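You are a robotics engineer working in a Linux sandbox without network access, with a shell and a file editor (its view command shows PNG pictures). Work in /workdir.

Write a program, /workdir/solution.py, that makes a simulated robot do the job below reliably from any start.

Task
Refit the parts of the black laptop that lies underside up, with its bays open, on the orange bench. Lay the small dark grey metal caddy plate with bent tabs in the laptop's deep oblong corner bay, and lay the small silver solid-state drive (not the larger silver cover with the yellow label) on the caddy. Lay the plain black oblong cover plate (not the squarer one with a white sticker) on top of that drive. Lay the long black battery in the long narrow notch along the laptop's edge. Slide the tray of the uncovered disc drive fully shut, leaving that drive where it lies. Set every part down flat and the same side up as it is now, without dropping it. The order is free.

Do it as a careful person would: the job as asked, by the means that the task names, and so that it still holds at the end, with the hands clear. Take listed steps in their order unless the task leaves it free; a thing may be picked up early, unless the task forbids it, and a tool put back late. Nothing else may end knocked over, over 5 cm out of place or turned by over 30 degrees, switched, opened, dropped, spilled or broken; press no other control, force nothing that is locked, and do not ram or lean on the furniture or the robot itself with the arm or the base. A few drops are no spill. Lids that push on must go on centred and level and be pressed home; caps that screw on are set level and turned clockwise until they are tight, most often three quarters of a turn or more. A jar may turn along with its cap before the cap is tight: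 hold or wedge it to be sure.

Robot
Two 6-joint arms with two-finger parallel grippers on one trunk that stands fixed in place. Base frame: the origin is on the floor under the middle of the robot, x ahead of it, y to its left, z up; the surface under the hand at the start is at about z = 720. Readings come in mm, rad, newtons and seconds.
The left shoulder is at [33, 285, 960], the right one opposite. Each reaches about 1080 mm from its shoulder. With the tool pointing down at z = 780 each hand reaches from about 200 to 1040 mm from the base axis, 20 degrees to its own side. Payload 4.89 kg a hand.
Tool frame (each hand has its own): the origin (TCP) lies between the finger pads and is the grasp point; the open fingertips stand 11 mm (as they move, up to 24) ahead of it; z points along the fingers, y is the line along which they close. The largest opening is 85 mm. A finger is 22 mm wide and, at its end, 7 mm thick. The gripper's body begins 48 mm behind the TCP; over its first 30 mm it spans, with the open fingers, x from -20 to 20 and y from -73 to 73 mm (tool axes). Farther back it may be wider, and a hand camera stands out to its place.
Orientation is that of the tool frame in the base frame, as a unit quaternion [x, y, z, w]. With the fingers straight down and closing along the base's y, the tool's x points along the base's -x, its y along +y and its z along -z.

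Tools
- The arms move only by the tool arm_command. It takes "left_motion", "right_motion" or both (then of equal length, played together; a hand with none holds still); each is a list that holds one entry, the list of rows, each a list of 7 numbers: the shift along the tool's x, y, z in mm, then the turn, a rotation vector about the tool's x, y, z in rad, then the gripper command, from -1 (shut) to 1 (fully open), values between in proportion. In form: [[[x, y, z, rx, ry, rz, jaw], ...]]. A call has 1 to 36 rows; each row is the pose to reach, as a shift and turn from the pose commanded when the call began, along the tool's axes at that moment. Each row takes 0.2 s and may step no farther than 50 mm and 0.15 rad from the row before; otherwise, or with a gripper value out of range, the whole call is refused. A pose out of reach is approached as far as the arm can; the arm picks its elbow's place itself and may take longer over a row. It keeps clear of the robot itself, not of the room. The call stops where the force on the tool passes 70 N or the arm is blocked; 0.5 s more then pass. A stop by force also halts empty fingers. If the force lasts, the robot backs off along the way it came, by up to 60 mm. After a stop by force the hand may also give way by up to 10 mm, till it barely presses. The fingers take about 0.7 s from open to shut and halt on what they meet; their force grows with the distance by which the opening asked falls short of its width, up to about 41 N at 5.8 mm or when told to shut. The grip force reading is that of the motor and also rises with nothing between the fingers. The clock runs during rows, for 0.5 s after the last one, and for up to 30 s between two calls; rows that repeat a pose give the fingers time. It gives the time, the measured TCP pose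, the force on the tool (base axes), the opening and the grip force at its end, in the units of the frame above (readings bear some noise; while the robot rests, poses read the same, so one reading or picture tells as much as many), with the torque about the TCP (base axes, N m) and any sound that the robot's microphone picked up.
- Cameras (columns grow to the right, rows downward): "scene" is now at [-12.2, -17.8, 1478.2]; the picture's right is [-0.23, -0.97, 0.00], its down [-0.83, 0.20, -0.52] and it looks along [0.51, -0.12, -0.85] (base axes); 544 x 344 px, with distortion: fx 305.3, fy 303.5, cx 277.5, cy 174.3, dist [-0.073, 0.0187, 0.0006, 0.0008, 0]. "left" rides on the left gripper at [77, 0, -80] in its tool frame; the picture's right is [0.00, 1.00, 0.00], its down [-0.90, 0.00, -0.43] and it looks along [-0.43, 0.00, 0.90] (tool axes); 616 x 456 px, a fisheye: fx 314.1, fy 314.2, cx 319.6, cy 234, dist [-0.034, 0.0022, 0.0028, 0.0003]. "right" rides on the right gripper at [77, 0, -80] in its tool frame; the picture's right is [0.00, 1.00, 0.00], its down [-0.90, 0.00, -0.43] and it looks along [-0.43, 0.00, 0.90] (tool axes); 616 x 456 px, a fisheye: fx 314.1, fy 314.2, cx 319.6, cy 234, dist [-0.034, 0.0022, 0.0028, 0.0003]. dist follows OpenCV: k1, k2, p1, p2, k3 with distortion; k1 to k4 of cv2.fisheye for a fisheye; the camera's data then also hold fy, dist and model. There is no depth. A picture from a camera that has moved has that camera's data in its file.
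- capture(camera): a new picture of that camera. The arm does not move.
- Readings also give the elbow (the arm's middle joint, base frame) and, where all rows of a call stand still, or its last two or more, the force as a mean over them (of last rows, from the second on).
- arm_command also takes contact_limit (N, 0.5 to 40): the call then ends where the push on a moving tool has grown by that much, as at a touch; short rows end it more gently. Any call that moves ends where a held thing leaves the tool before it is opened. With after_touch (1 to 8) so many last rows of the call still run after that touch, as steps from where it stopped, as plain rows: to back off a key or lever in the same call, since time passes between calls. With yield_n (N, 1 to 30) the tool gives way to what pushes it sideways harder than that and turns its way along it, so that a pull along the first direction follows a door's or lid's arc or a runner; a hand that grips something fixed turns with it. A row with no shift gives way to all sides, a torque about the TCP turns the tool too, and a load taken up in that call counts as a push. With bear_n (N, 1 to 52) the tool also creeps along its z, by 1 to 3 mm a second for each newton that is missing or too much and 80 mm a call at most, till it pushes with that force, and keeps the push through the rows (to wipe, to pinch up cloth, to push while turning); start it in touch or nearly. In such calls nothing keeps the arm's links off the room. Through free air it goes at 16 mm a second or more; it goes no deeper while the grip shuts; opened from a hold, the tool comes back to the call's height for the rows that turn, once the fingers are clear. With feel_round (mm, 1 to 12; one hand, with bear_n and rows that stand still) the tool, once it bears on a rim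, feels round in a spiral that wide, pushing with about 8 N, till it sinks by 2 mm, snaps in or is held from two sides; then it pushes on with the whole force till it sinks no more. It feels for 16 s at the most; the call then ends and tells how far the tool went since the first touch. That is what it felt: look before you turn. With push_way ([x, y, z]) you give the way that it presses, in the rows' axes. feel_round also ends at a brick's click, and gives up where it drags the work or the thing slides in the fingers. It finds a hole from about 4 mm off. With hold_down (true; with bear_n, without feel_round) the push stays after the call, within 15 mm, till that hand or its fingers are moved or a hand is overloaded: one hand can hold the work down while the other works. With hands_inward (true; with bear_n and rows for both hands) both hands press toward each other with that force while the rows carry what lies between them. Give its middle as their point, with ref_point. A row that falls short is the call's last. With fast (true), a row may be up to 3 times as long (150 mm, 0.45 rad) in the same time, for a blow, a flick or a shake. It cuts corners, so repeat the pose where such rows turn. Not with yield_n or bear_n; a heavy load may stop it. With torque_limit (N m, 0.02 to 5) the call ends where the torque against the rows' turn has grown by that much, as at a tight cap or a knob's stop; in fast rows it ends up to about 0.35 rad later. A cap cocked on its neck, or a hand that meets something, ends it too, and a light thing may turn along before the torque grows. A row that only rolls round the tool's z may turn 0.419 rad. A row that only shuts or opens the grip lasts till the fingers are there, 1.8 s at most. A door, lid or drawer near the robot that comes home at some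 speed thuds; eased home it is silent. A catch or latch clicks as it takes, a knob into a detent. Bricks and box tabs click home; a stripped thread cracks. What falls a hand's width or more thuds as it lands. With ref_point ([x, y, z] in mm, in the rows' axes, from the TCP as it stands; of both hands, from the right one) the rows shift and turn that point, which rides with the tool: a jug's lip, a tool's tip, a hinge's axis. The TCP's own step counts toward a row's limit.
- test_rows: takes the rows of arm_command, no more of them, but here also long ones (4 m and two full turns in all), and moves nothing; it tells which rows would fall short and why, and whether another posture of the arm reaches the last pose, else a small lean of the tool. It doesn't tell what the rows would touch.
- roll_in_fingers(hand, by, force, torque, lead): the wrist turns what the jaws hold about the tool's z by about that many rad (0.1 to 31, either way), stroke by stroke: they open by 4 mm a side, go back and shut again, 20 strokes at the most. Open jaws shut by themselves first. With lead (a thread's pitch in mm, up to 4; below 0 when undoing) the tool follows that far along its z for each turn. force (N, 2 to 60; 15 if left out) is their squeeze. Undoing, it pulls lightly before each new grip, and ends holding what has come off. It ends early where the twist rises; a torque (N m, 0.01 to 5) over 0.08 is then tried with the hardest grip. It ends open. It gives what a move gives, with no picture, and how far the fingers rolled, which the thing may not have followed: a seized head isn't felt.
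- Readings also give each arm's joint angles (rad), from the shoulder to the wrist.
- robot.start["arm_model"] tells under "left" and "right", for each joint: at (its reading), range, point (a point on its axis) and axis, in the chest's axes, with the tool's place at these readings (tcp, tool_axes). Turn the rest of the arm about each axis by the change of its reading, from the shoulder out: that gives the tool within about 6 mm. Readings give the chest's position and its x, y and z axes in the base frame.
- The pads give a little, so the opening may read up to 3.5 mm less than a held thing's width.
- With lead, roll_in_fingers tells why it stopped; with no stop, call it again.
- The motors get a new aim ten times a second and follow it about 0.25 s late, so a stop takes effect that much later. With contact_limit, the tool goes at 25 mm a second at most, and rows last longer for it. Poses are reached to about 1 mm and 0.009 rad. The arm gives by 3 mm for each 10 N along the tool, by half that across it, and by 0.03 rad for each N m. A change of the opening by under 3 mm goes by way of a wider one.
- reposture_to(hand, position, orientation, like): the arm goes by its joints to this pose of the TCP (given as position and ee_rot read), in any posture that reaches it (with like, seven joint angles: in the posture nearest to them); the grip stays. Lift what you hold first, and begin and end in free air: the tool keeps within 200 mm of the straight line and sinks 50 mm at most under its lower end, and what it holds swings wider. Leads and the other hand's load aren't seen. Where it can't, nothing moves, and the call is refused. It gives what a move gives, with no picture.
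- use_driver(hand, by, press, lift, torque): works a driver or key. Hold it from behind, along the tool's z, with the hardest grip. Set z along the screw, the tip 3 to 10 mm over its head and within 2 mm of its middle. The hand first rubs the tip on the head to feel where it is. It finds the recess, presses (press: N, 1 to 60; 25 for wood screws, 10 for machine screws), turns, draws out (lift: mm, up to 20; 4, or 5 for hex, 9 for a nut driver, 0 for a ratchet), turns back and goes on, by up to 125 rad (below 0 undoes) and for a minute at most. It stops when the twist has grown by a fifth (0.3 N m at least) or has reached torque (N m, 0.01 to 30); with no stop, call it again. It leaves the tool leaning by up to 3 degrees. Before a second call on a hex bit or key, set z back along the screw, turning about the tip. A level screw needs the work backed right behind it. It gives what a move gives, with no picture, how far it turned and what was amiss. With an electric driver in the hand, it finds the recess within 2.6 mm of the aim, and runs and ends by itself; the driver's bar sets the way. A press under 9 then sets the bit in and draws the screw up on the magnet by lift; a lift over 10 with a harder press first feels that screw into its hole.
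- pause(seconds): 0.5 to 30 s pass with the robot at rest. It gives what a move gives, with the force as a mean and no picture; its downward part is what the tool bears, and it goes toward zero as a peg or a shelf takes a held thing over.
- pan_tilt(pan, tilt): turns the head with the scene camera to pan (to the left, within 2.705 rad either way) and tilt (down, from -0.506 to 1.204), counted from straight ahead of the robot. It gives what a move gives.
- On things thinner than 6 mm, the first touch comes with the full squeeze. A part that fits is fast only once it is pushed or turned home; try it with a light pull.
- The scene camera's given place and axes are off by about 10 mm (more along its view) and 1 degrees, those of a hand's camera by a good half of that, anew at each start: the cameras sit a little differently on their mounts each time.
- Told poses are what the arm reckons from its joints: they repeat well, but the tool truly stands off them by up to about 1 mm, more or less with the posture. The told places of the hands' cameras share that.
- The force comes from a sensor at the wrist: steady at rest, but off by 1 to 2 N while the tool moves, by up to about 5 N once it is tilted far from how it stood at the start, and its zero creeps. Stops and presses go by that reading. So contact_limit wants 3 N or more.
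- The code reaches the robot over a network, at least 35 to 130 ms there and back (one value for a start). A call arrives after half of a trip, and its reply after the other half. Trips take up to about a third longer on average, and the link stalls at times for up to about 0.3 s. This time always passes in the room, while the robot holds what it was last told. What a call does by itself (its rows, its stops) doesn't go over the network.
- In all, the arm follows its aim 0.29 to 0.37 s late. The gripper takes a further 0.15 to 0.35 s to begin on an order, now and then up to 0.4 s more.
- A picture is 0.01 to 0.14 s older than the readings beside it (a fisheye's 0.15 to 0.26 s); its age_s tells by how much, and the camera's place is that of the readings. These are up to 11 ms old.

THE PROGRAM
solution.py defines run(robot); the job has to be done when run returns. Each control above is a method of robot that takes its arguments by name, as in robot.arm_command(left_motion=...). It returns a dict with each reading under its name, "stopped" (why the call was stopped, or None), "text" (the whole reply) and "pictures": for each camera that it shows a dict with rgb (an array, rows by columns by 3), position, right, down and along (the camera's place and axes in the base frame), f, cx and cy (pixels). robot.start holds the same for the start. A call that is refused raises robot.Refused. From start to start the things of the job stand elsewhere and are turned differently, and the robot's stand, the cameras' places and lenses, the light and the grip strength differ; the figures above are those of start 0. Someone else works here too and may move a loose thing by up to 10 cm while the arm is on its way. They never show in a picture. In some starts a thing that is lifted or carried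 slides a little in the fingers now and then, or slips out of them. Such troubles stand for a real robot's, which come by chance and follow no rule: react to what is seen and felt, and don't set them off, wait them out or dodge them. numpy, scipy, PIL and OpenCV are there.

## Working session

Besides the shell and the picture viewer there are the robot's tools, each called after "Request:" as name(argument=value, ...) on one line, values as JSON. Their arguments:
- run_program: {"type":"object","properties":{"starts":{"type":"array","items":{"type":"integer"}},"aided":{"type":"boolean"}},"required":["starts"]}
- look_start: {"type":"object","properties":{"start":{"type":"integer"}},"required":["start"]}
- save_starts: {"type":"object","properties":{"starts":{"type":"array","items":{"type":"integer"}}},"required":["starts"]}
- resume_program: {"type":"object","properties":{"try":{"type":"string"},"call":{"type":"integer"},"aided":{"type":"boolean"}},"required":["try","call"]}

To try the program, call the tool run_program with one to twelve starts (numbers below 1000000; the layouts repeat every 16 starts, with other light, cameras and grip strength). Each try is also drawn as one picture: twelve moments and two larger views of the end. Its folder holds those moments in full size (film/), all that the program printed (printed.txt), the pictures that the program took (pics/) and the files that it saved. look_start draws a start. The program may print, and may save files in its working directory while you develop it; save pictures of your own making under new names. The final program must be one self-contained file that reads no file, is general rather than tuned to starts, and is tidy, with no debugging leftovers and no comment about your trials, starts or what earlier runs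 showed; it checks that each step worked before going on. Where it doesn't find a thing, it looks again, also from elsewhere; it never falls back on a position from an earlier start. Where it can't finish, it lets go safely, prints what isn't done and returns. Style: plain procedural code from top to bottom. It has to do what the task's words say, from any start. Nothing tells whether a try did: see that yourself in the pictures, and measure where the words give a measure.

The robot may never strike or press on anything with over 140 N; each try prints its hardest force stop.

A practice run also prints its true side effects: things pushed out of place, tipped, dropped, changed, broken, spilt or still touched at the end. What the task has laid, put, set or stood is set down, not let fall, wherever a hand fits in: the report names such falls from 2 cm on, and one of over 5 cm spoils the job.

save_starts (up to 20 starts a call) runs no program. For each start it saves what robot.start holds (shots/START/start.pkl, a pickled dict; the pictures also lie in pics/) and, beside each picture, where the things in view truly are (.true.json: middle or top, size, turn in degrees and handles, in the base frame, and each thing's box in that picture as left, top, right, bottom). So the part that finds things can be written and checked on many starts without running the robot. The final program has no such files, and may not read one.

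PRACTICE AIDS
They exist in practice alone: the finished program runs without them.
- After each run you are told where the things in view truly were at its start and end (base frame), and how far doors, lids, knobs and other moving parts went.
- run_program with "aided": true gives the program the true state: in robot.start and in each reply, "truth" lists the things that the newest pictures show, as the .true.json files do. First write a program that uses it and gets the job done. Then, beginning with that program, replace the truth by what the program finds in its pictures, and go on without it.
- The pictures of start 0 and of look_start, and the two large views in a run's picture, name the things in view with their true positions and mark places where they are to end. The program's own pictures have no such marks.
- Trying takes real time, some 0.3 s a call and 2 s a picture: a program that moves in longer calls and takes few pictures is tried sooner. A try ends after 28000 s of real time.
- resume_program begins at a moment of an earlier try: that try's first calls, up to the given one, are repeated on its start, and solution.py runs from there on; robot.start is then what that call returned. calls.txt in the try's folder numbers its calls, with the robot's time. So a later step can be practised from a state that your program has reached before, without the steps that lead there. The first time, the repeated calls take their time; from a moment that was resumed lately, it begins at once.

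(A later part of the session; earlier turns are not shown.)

View /workdir/v/a.png

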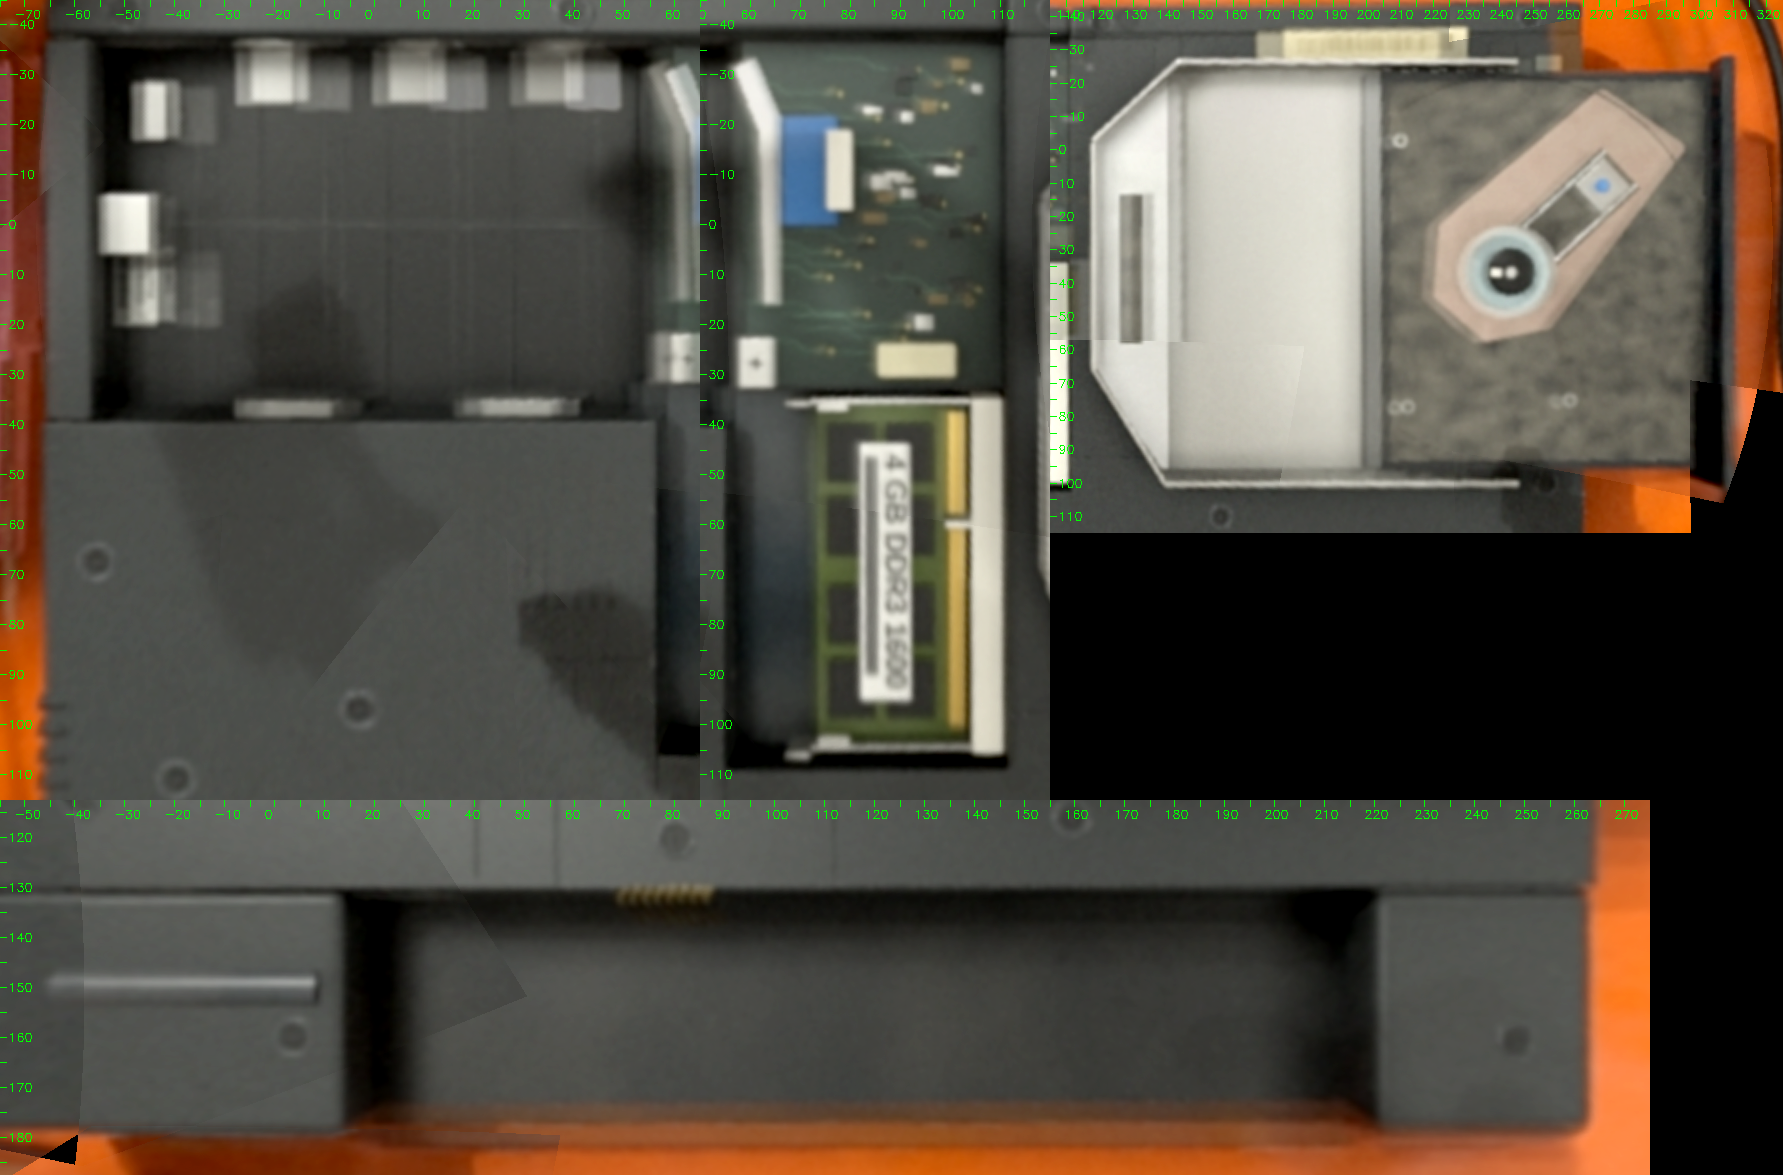

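```bash
cd /workdir; ls; ls runs; cat lib0.py; cat geo.py; cat vw.py
```

```text
ba.py
fixL0.npy
fixR0.npy
geo.py
kin.py
lib0.py
m2.py
m3.py
m4.py
pics
plan1.py
runs
shots
solution.py
start0
sw.npz
sweep.py
tr.py
v
vw.py
002_start0
003_start0
004_start1
005_start1
006_start16
006_start17
006_start18
006_start19
006_start20
006_start21
006_start22
006_start23
import numpy as np, cv2, pickle, math
from scipy.spatial.transform import Rotation as Rot
DOWN = np.diag([-1.0, 1.0, -1.0])
S = {}
def rz(a): return Rot.from_euler('z', a, degrees=True).as_matrix()
def ry(a): return Rot.from_euler('y', a, degrees=True).as_matrix()
def rx(a): return Rot.from_euler('x', a, degrees=True).as_matrix()
def init(robot):
    S['robot']=robot; S['r']=robot.start
    for h in ('left','right'):
        S[h]=dict(p=np.array(robot.start[h+'_position'],float),R=Rot.from_quat(robot.start[h+'_ee_rot']).as_matrix(),g=min(1,robot.start[h+'_opening']/42.5-1))
def meas(h):
    r=S['r']; return np.array(r[h+'_position'],float),Rot.from_quat(r[h+'_ee_rot']).as_matrix()
def move(h,p=None,R=None,g=None,step=45,turn=0.14,hold=0,**kw):
    c=S[h]
    p=c['p'] if p is None else np.array(p,float); R=c['R'] if R is None else R; g=c['g'] if g is None else g
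    while True:
        P,Q=meas(h)
        d=Q.T@(p-P); w=Rot.from_matrix(Q.T@R).as_rotvec()
        n=max(1,int(math.ceil(max(np.linalg.norm(d)/step,np.linalg.norm(w)/turn))))
        m=min(n,36-hold)
        rows=[[*(d*k/n),*(w*k/n),g] for k in range(1,m+1)]
        rows=[[float(x) for x in r] for r in rows]
        if m==n: rows+= [rows[-1]]*hold
        r=S['robot'].arm_command(**{h+'_motion':[rows]},**kw); S['r']=r
        c['p'],c['R'],c['g']=p,R,g
        if r['stopped']:
            c['p'],c['R']=meas(h); return r
        if m==n: return r
def err(h):
    P,Q=meas(h); c=S[h]
    return (P-c['p']).round(1),np.degrees(Rot.from_matrix(Q@c['R'].T).as_rotvec()).round(2)
def snap(cam,name):
    r=S['robot'].capture(camera=cam)
    pic=r['pictures'][cam]
    pickle.dump(dict(pic=pic,truth=r.get('truth'),r={k:v for k,v in S['r'].items() if k not in('pictures','truth','arm_model')}),open(name+'.pkl','wb'))
    return pic
def T(name,r=None):
    for t in (r or S['robot'].start)['truth']:
        if t['name']==name: return t
def campose(target,dist,yaw=0,pitch=0):
    """tool pose so that the camera is dist from target looking at it; pitch 0 = camera straight down"""
    R=rz(yaw)@ry(25.5-pitch)@DOWN
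    al=R@np.array([-0.4305,0,0.9026])
    cam=np.array(target)-al*dist
    return cam-R@np.array([77,0,-80.]),R
def jaw(w): return float(np.clip(w/42.5-1,-1,1))
def touch(h,vec,lim=3,step=1.0,**kw):
    r=move(h,meas(h)[0]+vec,step=step,contact_limit=lim,**kw)
    return r
def st(h,tag=''):
    r=S['r']; print(tag,r['time_s'],r[h+'_position'],'F',r[h+'_force'],'M',r[h+'_moment'],'o',r[h+'_opening'],r[h+'_gripper_force'],(r['stopped'] or '')[:75])
def tt(*names):
    r=S['robot'].capture(camera='scene')
    for t in r['truth']:
        if t['name'] in names: print('   T',{k:v for k,v in t.items() if k not in('size','box')})

def tips(w): return float(np.interp(w,[0,20,40,55,70,76,81.3,85.1],[23.5,23.8,22.4,19.7,15.9,14.2,12.4,10.6]))
def goto(h,p,R=None,g=None):
    move(h,p,R,g,hold=1); return move(h,hold=1)
def yawto(h,p,yaw,lean=0):
    P,Q=meas(h); cur=np.degrees(np.arctan2(Q[1,1],Q[0,1]))-90
    if abs(yaw-cur)>150: move(h,(P+p)/2,rz((cur+yaw)/2)@DOWN)
    return move(h,p,rz(yaw)@ry(-lean)@DOWN)
import numpy as np,cv2,pickle
from scipy.spatial.transform import Rotation as Rot
from scipy.optimize import least_squares
from vw import load,gam
def cam(pic,fix=np.zeros(6)):
    A=np.array([pic['right'],pic['down'],pic['along']],float).T
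    u,_,vt=np.linalg.svd(A); A=u@vt
    return dict(pic,C=np.array(pic['position'])+A@fix[:3],A=A@Rot.from_rotvec(fix[3:]).as_matrix())
def proj(c,P):
    q=(np.asarray(P,float)-c['C'])@c['A']; x,y,z=q[...,0],q[...,1],q[...,2]; k=c['dist']
    if c['model']=='fisheye':
        r=np.hypot(x,y)+1e-9; t=np.arctan2(r,z); t2=t*t
        s=t*(1+t2*(k[0]+t2*(k[1]+t2*(k[2]+t2*k[3]))))/r; u,v=x*s,y*s
    else:
        x,y=x/z,y/z; r2=x*x+y*y; s=1+r2*(k[0]+r2*(k[1]+r2*k[4]))
        u=x*s+2*k[2]*x*y+k[3]*(r2+2*x*x); v=y*s+k[2]*(r2+2*y*y)+2*k[3]*x*y
    return np.stack([c['f']*u+c['cx'],c['fy']*v+c['cy']],-1)
def rays(c,uv):
    uv=np.asarray(uv,float); x=(uv[...,0]-c['cx'])/c['f']; y=(uv[...,1]-c['cy'])/c['fy']; k=c['dist']
    d=np.hypot(x,y)+1e-12; t=d.copy()
    for i in range(8):
        t2=t*t; t=d/(1+t2*(k[0]+t2*(k[1]+t2*(k[2]+t2*k[3]))))
    return np.stack([x/d*np.sin(t),y/d*np.sin(t),np.cos(t)],-1)@c['A'].T
def hit(c,uv,z):
    d=rays(c,uv); return c['C']+d*((z-c['C'][2])/d[...,2])[...,None]
def grid(o,ex,ey,w,h,res):
    u,v=np.meshgrid((np.arange(int(w/res))-(int(w/res)-1)/2)*res,(np.arange(int(h/res))-(int(h/res)-1)/2)*res)
    return np.array(o,float)+u[...,None]*ex+v[...,None]*ey
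def warp(c,G,img=None):
    uv=proj(c,G).astype(np.float32)
    return cv2.remap(c['rgb'] if img is None else img,uv[...,0],uv[...,1],cv2.INTER_CUBIC),uv
def valid(c,uv):
    u,v=uv[...,0],uv[...,1]
    ok=(u>4)&(u<611)&(v>4)&(v<451)&(np.hypot(u-c['cx'],v-c['cy'])<305)
    fin=(v>290)&(np.abs(np.abs(u-c['cx'])-150)<60+(v-290)*0.9)&(np.abs(u-c['cx'])>95)
    return ok&~fin
def tri(cs,uvs):
    M=np.zeros((3,3));b=np.zeros(3)
    for c,uv in zip(cs,uvs):
        d=rays(c,uv); N=np.eye(3)-np.outer(d,d); M+=N; b+=N@c['C']
    return np.linalg.solve(M,b)
import pickle,cv2,numpy as np,sys,glob,os
def load(run,n):
    f=glob.glob(f'runs/{run}*/**/{n}.pkl',recursive=True)[0]
    return pickle.load(open(f,'rb'))
def gam(im,g=0.6): return (255*(im/255.)**g).astype(np.uint8)
if __name__=='__main__':
    run=sys.argv[1]; sc=float(sys.argv[2]); ims=[]
    for n in sys.argv[3:]:
        im=gam(load(run,n)['pic']['rgb'][...,::-1]); im=cv2.resize(im,None,fx=sc,fy=sc,interpolation=cv2.INTER_CUBIC)
        cv2.putText(im,n,(5,20),0,0.7,(0,255,0),2); ims.append(im)
    c=1 if len(ims)==1 else 2 if len(ims)<5 else 3
    while len(ims)%c: ims.append(ims[0]*0)
    cv2.imwrite('v/a.png',np.vstack([np.hstack(ims[i:i+c]) for i in range(0,len(ims),c)]))
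```

```bash
cd /workdir; sed -n '/^def run/,$p' solution.py; ls runs/006_start16 runs/006_start18; cat tr.py; ls shots | head -30
```

```text
def run(robot):
    robot=Spy(robot); init(robot)
    h='left'
    bay=np.array(T('laptop disk bay')['top']); EU=rz(5)[:,1]; EV=rz(5)[:,0]
    def L(u,v,z): p=bay+u*EU+v*EV; p[2]=z; return p
    r=move('right',[450,-620,1050])
    snap('scene','scene')
    look(h,'ov1',[400,150,720],380,0,5)
    look(h,'ov2',[400,-150,720],380,-30,10)
    look(h,'cal0',L(100,70,750),330,5,20)
    look(h,'cal1',L(100,50,750),210,95,25)
    look(h,'cal2',L(120,110,750),180,5,35)
    look(h,'cal3',L(140,70,750),210,-85,25)
    look(h,'cal4',L(40,10,750),150,-85,15)
    pick(h,'disk caddy','cad',74,720)
    yawto(h,L(0,0,800),-85); goto(h,L(0,0,790)); snap(h,'cad_over'); move(h,L(0,0,774))
    touch(h,[0,0,-16],step=0.8); st(h,'touch')
    move(h,g=jaw(80),hold=4); move(h,L(0,0,830),step=15); look(h,'cad_done',L(0,0,745),160,-85,15)
    pick(h,'solid-state drive','ssd',70,742,lean=22,lift=2,pre=10)
    R=rz(-85)@ry(-26)@DOWN
    move(h,L(0,0,800)-R[:,2]*16,R); goto(h,L(0,0,780)-R[:,2]*16); snap(h,'ssd_over'); move(h,L(0,0,766)-R[:,2]*16)
    touch(h,[0,0,-20],step=0.8); st(h,'touch')
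    move(h,g=jaw(78),hold=4); move(h,L(0,0,830),step=15); look(h,'ssd_done',L(0,0,745),160,-85,15)
    pick(h,'service cover','cov',76,720)
    yawto(h,L(18,0,800),-85); goto(h,L(18,0,790)); snap(h,'cov_over'); move(h,L(18,0,774))
    touch(h,[0,0,-16],step=0.8); st(h,'touch')
    move(h,g=jaw(82),hold=4); move(h,L(0,0,830),step=15); look(h,'cov_done',L(20,0,750),170,-85,15)
    t=KNOWN['laptop battery']; y=wrap(t['yaw'],-40,180)
    look(h,'bat_far',t['centre'],220,y,20)
    t=KNOWN['laptop battery']; y=wrap(t['yaw'],y,180); flip=wrap(y-t['yaw'],0)
    c=np.array(t['centre'])+rz(t['yaw'])@[0,-4,0]; R=rz(y)@DOWN
    goto(h,np.r_[c[:2],790],R,jaw(60)); snap(h,'bat_near'); goto(h,np.r_[c[:2],734.7+22.3],R,jaw(60)); move(h,g=-1,hold=5); st(h,'shut')
    move(h,np.r_[c[:2],820],step=10,hold=1); st(h,'lifted'); snap(h,'bat_held')
    y=wrap(95+flip,0)
    yawto(h,L(118,158.5,820),y); goto(h,L(118,158.5,800)); snap(h,'bat_over')
    touch(h,[0,0,-33],step=0.95); st(h,'touch')
    move(h,g=jaw(45),hold=4); move(h,L(118,159,830),step=10); look(h,'bat_done',L(118,155,750),200,y,20)
    look(h,'end',L(100,70,750),270,5,20)
runs/006_start16:
bat_done.pkl
bat_far.pkl
bat_held.pkl
bat_near.pkl
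bat_over.pkl
cad_done.pkl
cad_far.pkl
cad_held.pkl
cad_near.pkl
cad_over.pkl
cal0.pkl
cal1.pkl
cal2.pkl
cal3.pkl
cal4.pkl
calls.txt
cov_done.pkl
cov_far.pkl
cov_held.pkl
cov_near.pkl
cov_over.pkl
end.pkl
film
film.png
ov1.pkl
ov2.pkl
pics
printed.txt
scene.pkl
solution.py
ssd_done.pkl
ssd_far.pkl
ssd_held.pkl
ssd_near.pkl
ssd_over.pkl

runs/006_start18:
bat_done.pkl
bat_far.pkl
bat_held.pkl
bat_near.pkl
bat_over.pkl
cad_done.pkl
cad_far.pkl
cad_held.pkl
cad_near.pkl
cad_over.pkl
cal0.pkl
cal1.pkl
cal2.pkl
cal3.pkl
cal4.pkl
calls.txt
cov_done.pkl
cov_far.pkl
cov_held.pkl
cov_near.pkl
cov_over.pkl
end.pkl
film
film.png
ov1.pkl
ov2.pkl
pics
printed.txt
scene.pkl
solution.py
ssd_done.pkl
ssd_far.pkl
ssd_held.pkl
ssd_near.pkl
ssd_over.pkl
import json,pickle,sys
def truth(i):
    d={}
    for c in ('scene','left','right'):
        for t in json.load(open(f'shots/{i}/pics/000_{c}.true.json'))['things']:
            d.setdefault(t['name'],t)
    return d
if __name__=='__main__':
  names=set()
  for n in ['disk caddy','solid-state drive','service cover','laptop battery','laptop disk bay','laptop battery bay','disc tray']:
    print(n)
    for i in range(16):
        d=truth(i); names|=set(d)
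        t=d.get(n)
        print('  ',i,t and ' '.join(str(t[k]) for k in ('centre','top','size','yaw','tilt','foot_top_z','axis','now') if k in t))
  print(names)
  for i in range(16):
    s=pickle.load(open(f'shots/{i}/start.pkl','rb'))
    print(i,s['left_position'],s['right_position'],s['chest position'],s['head pan, tilt'],s['pictures']['scene']['position'],round(s['pictures']['scene']['f']),round(s['pictures']['left']['f']))
0
1
10
11
12
13
14
15
2
3
4
5
6
7
8
9
```

```bash
cd /workdir; python3 vw.py 006_start18 1.0 scene >/dev/null; cp v/a.png v/s.png; python3 vw.py 006_start18 0.9 ov1 ov2 cal0 cal1 cal2 cal3; cp v/a.png v/b.png; python3 vw.py 006_start18 0.9 cal4 cad_far cad_near cad_held cad_over cad_done
```

```text
(no output)
```

View /workdir/v/b.png

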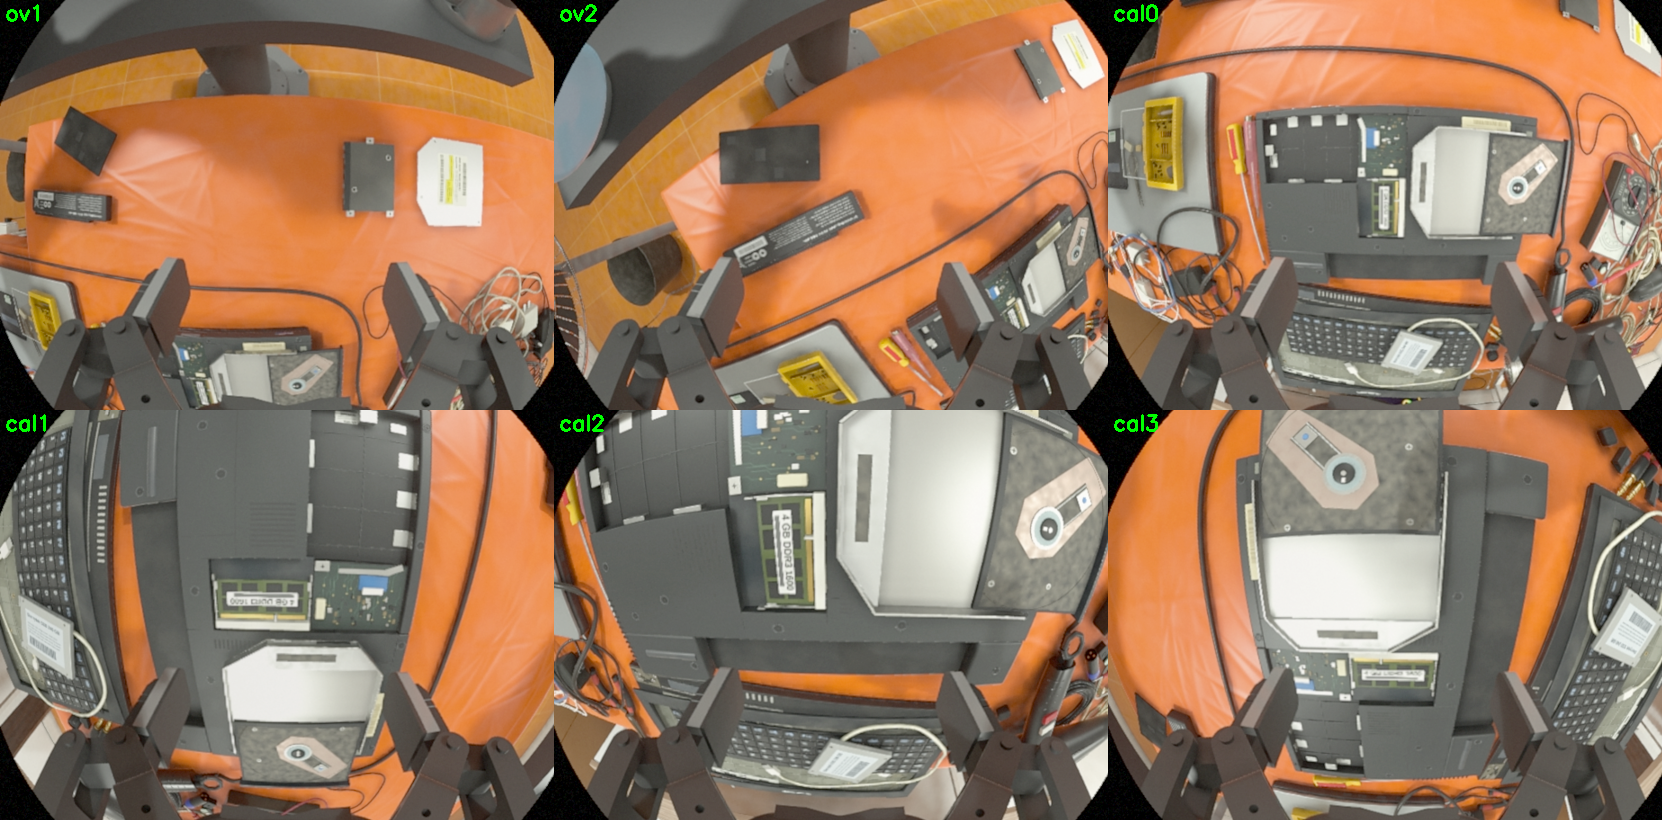

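View /workdir/v/a.png

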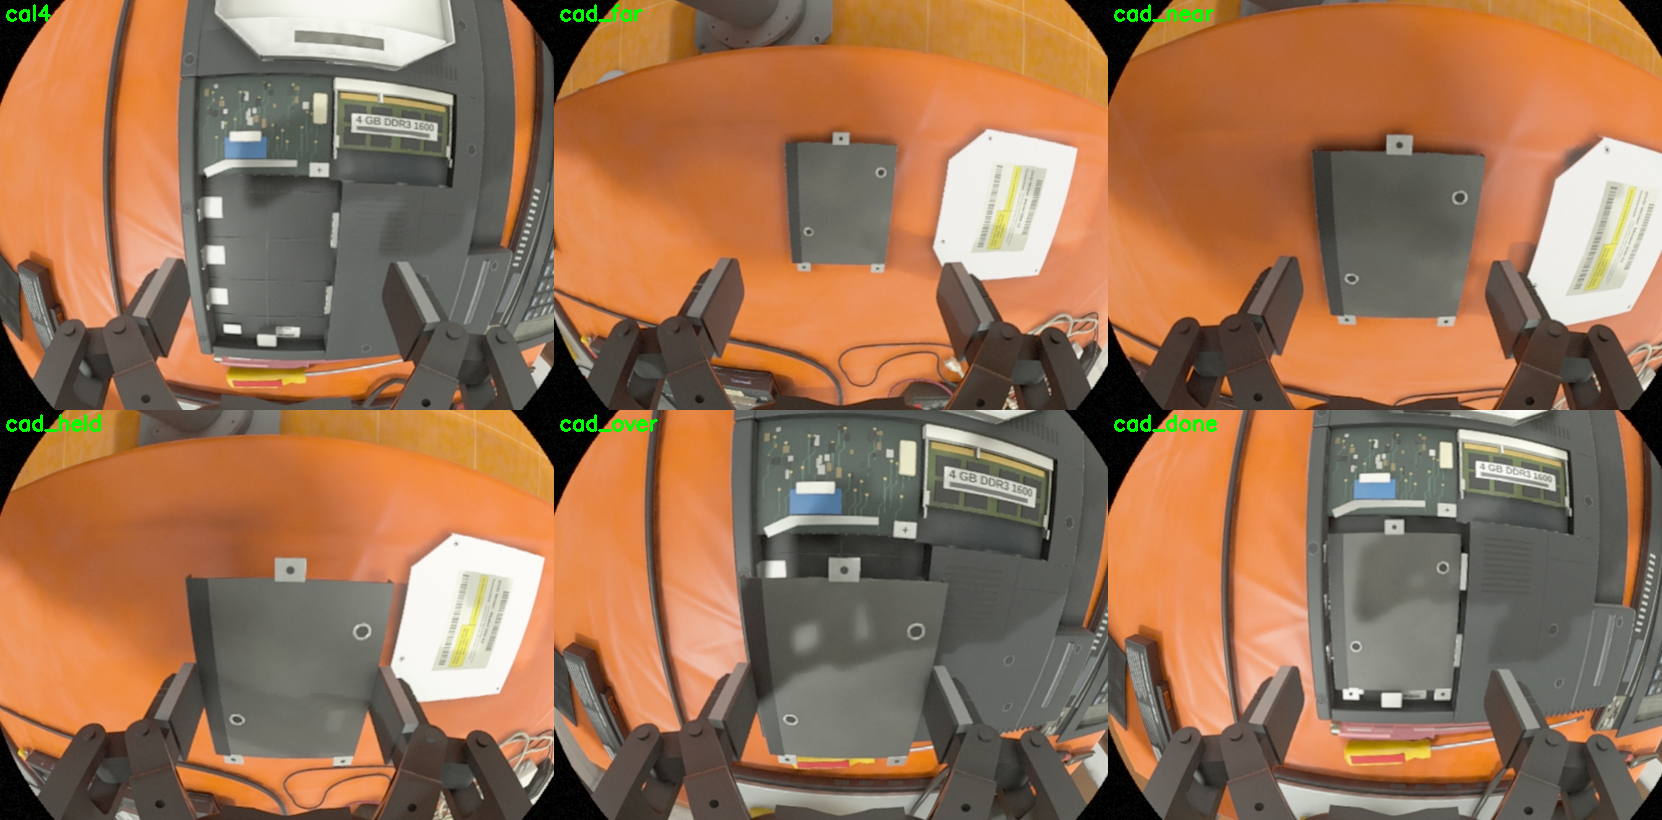

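View /workdir/v/s.png

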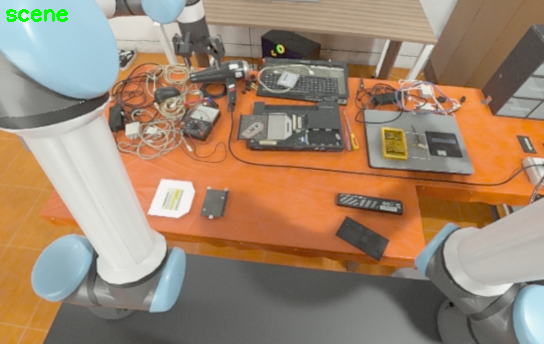

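```bash
cd /workdir; python3 vw.py 006_start18 0.9 ssd_far ssd_near ssd_held ssd_over ssd_done cov_far; cp v/a.png v/b.png; python3 vw.py 006_start18 0.9 cov_over cov_done bat_far bat_over bat_done end
```

```text
(no output)
```

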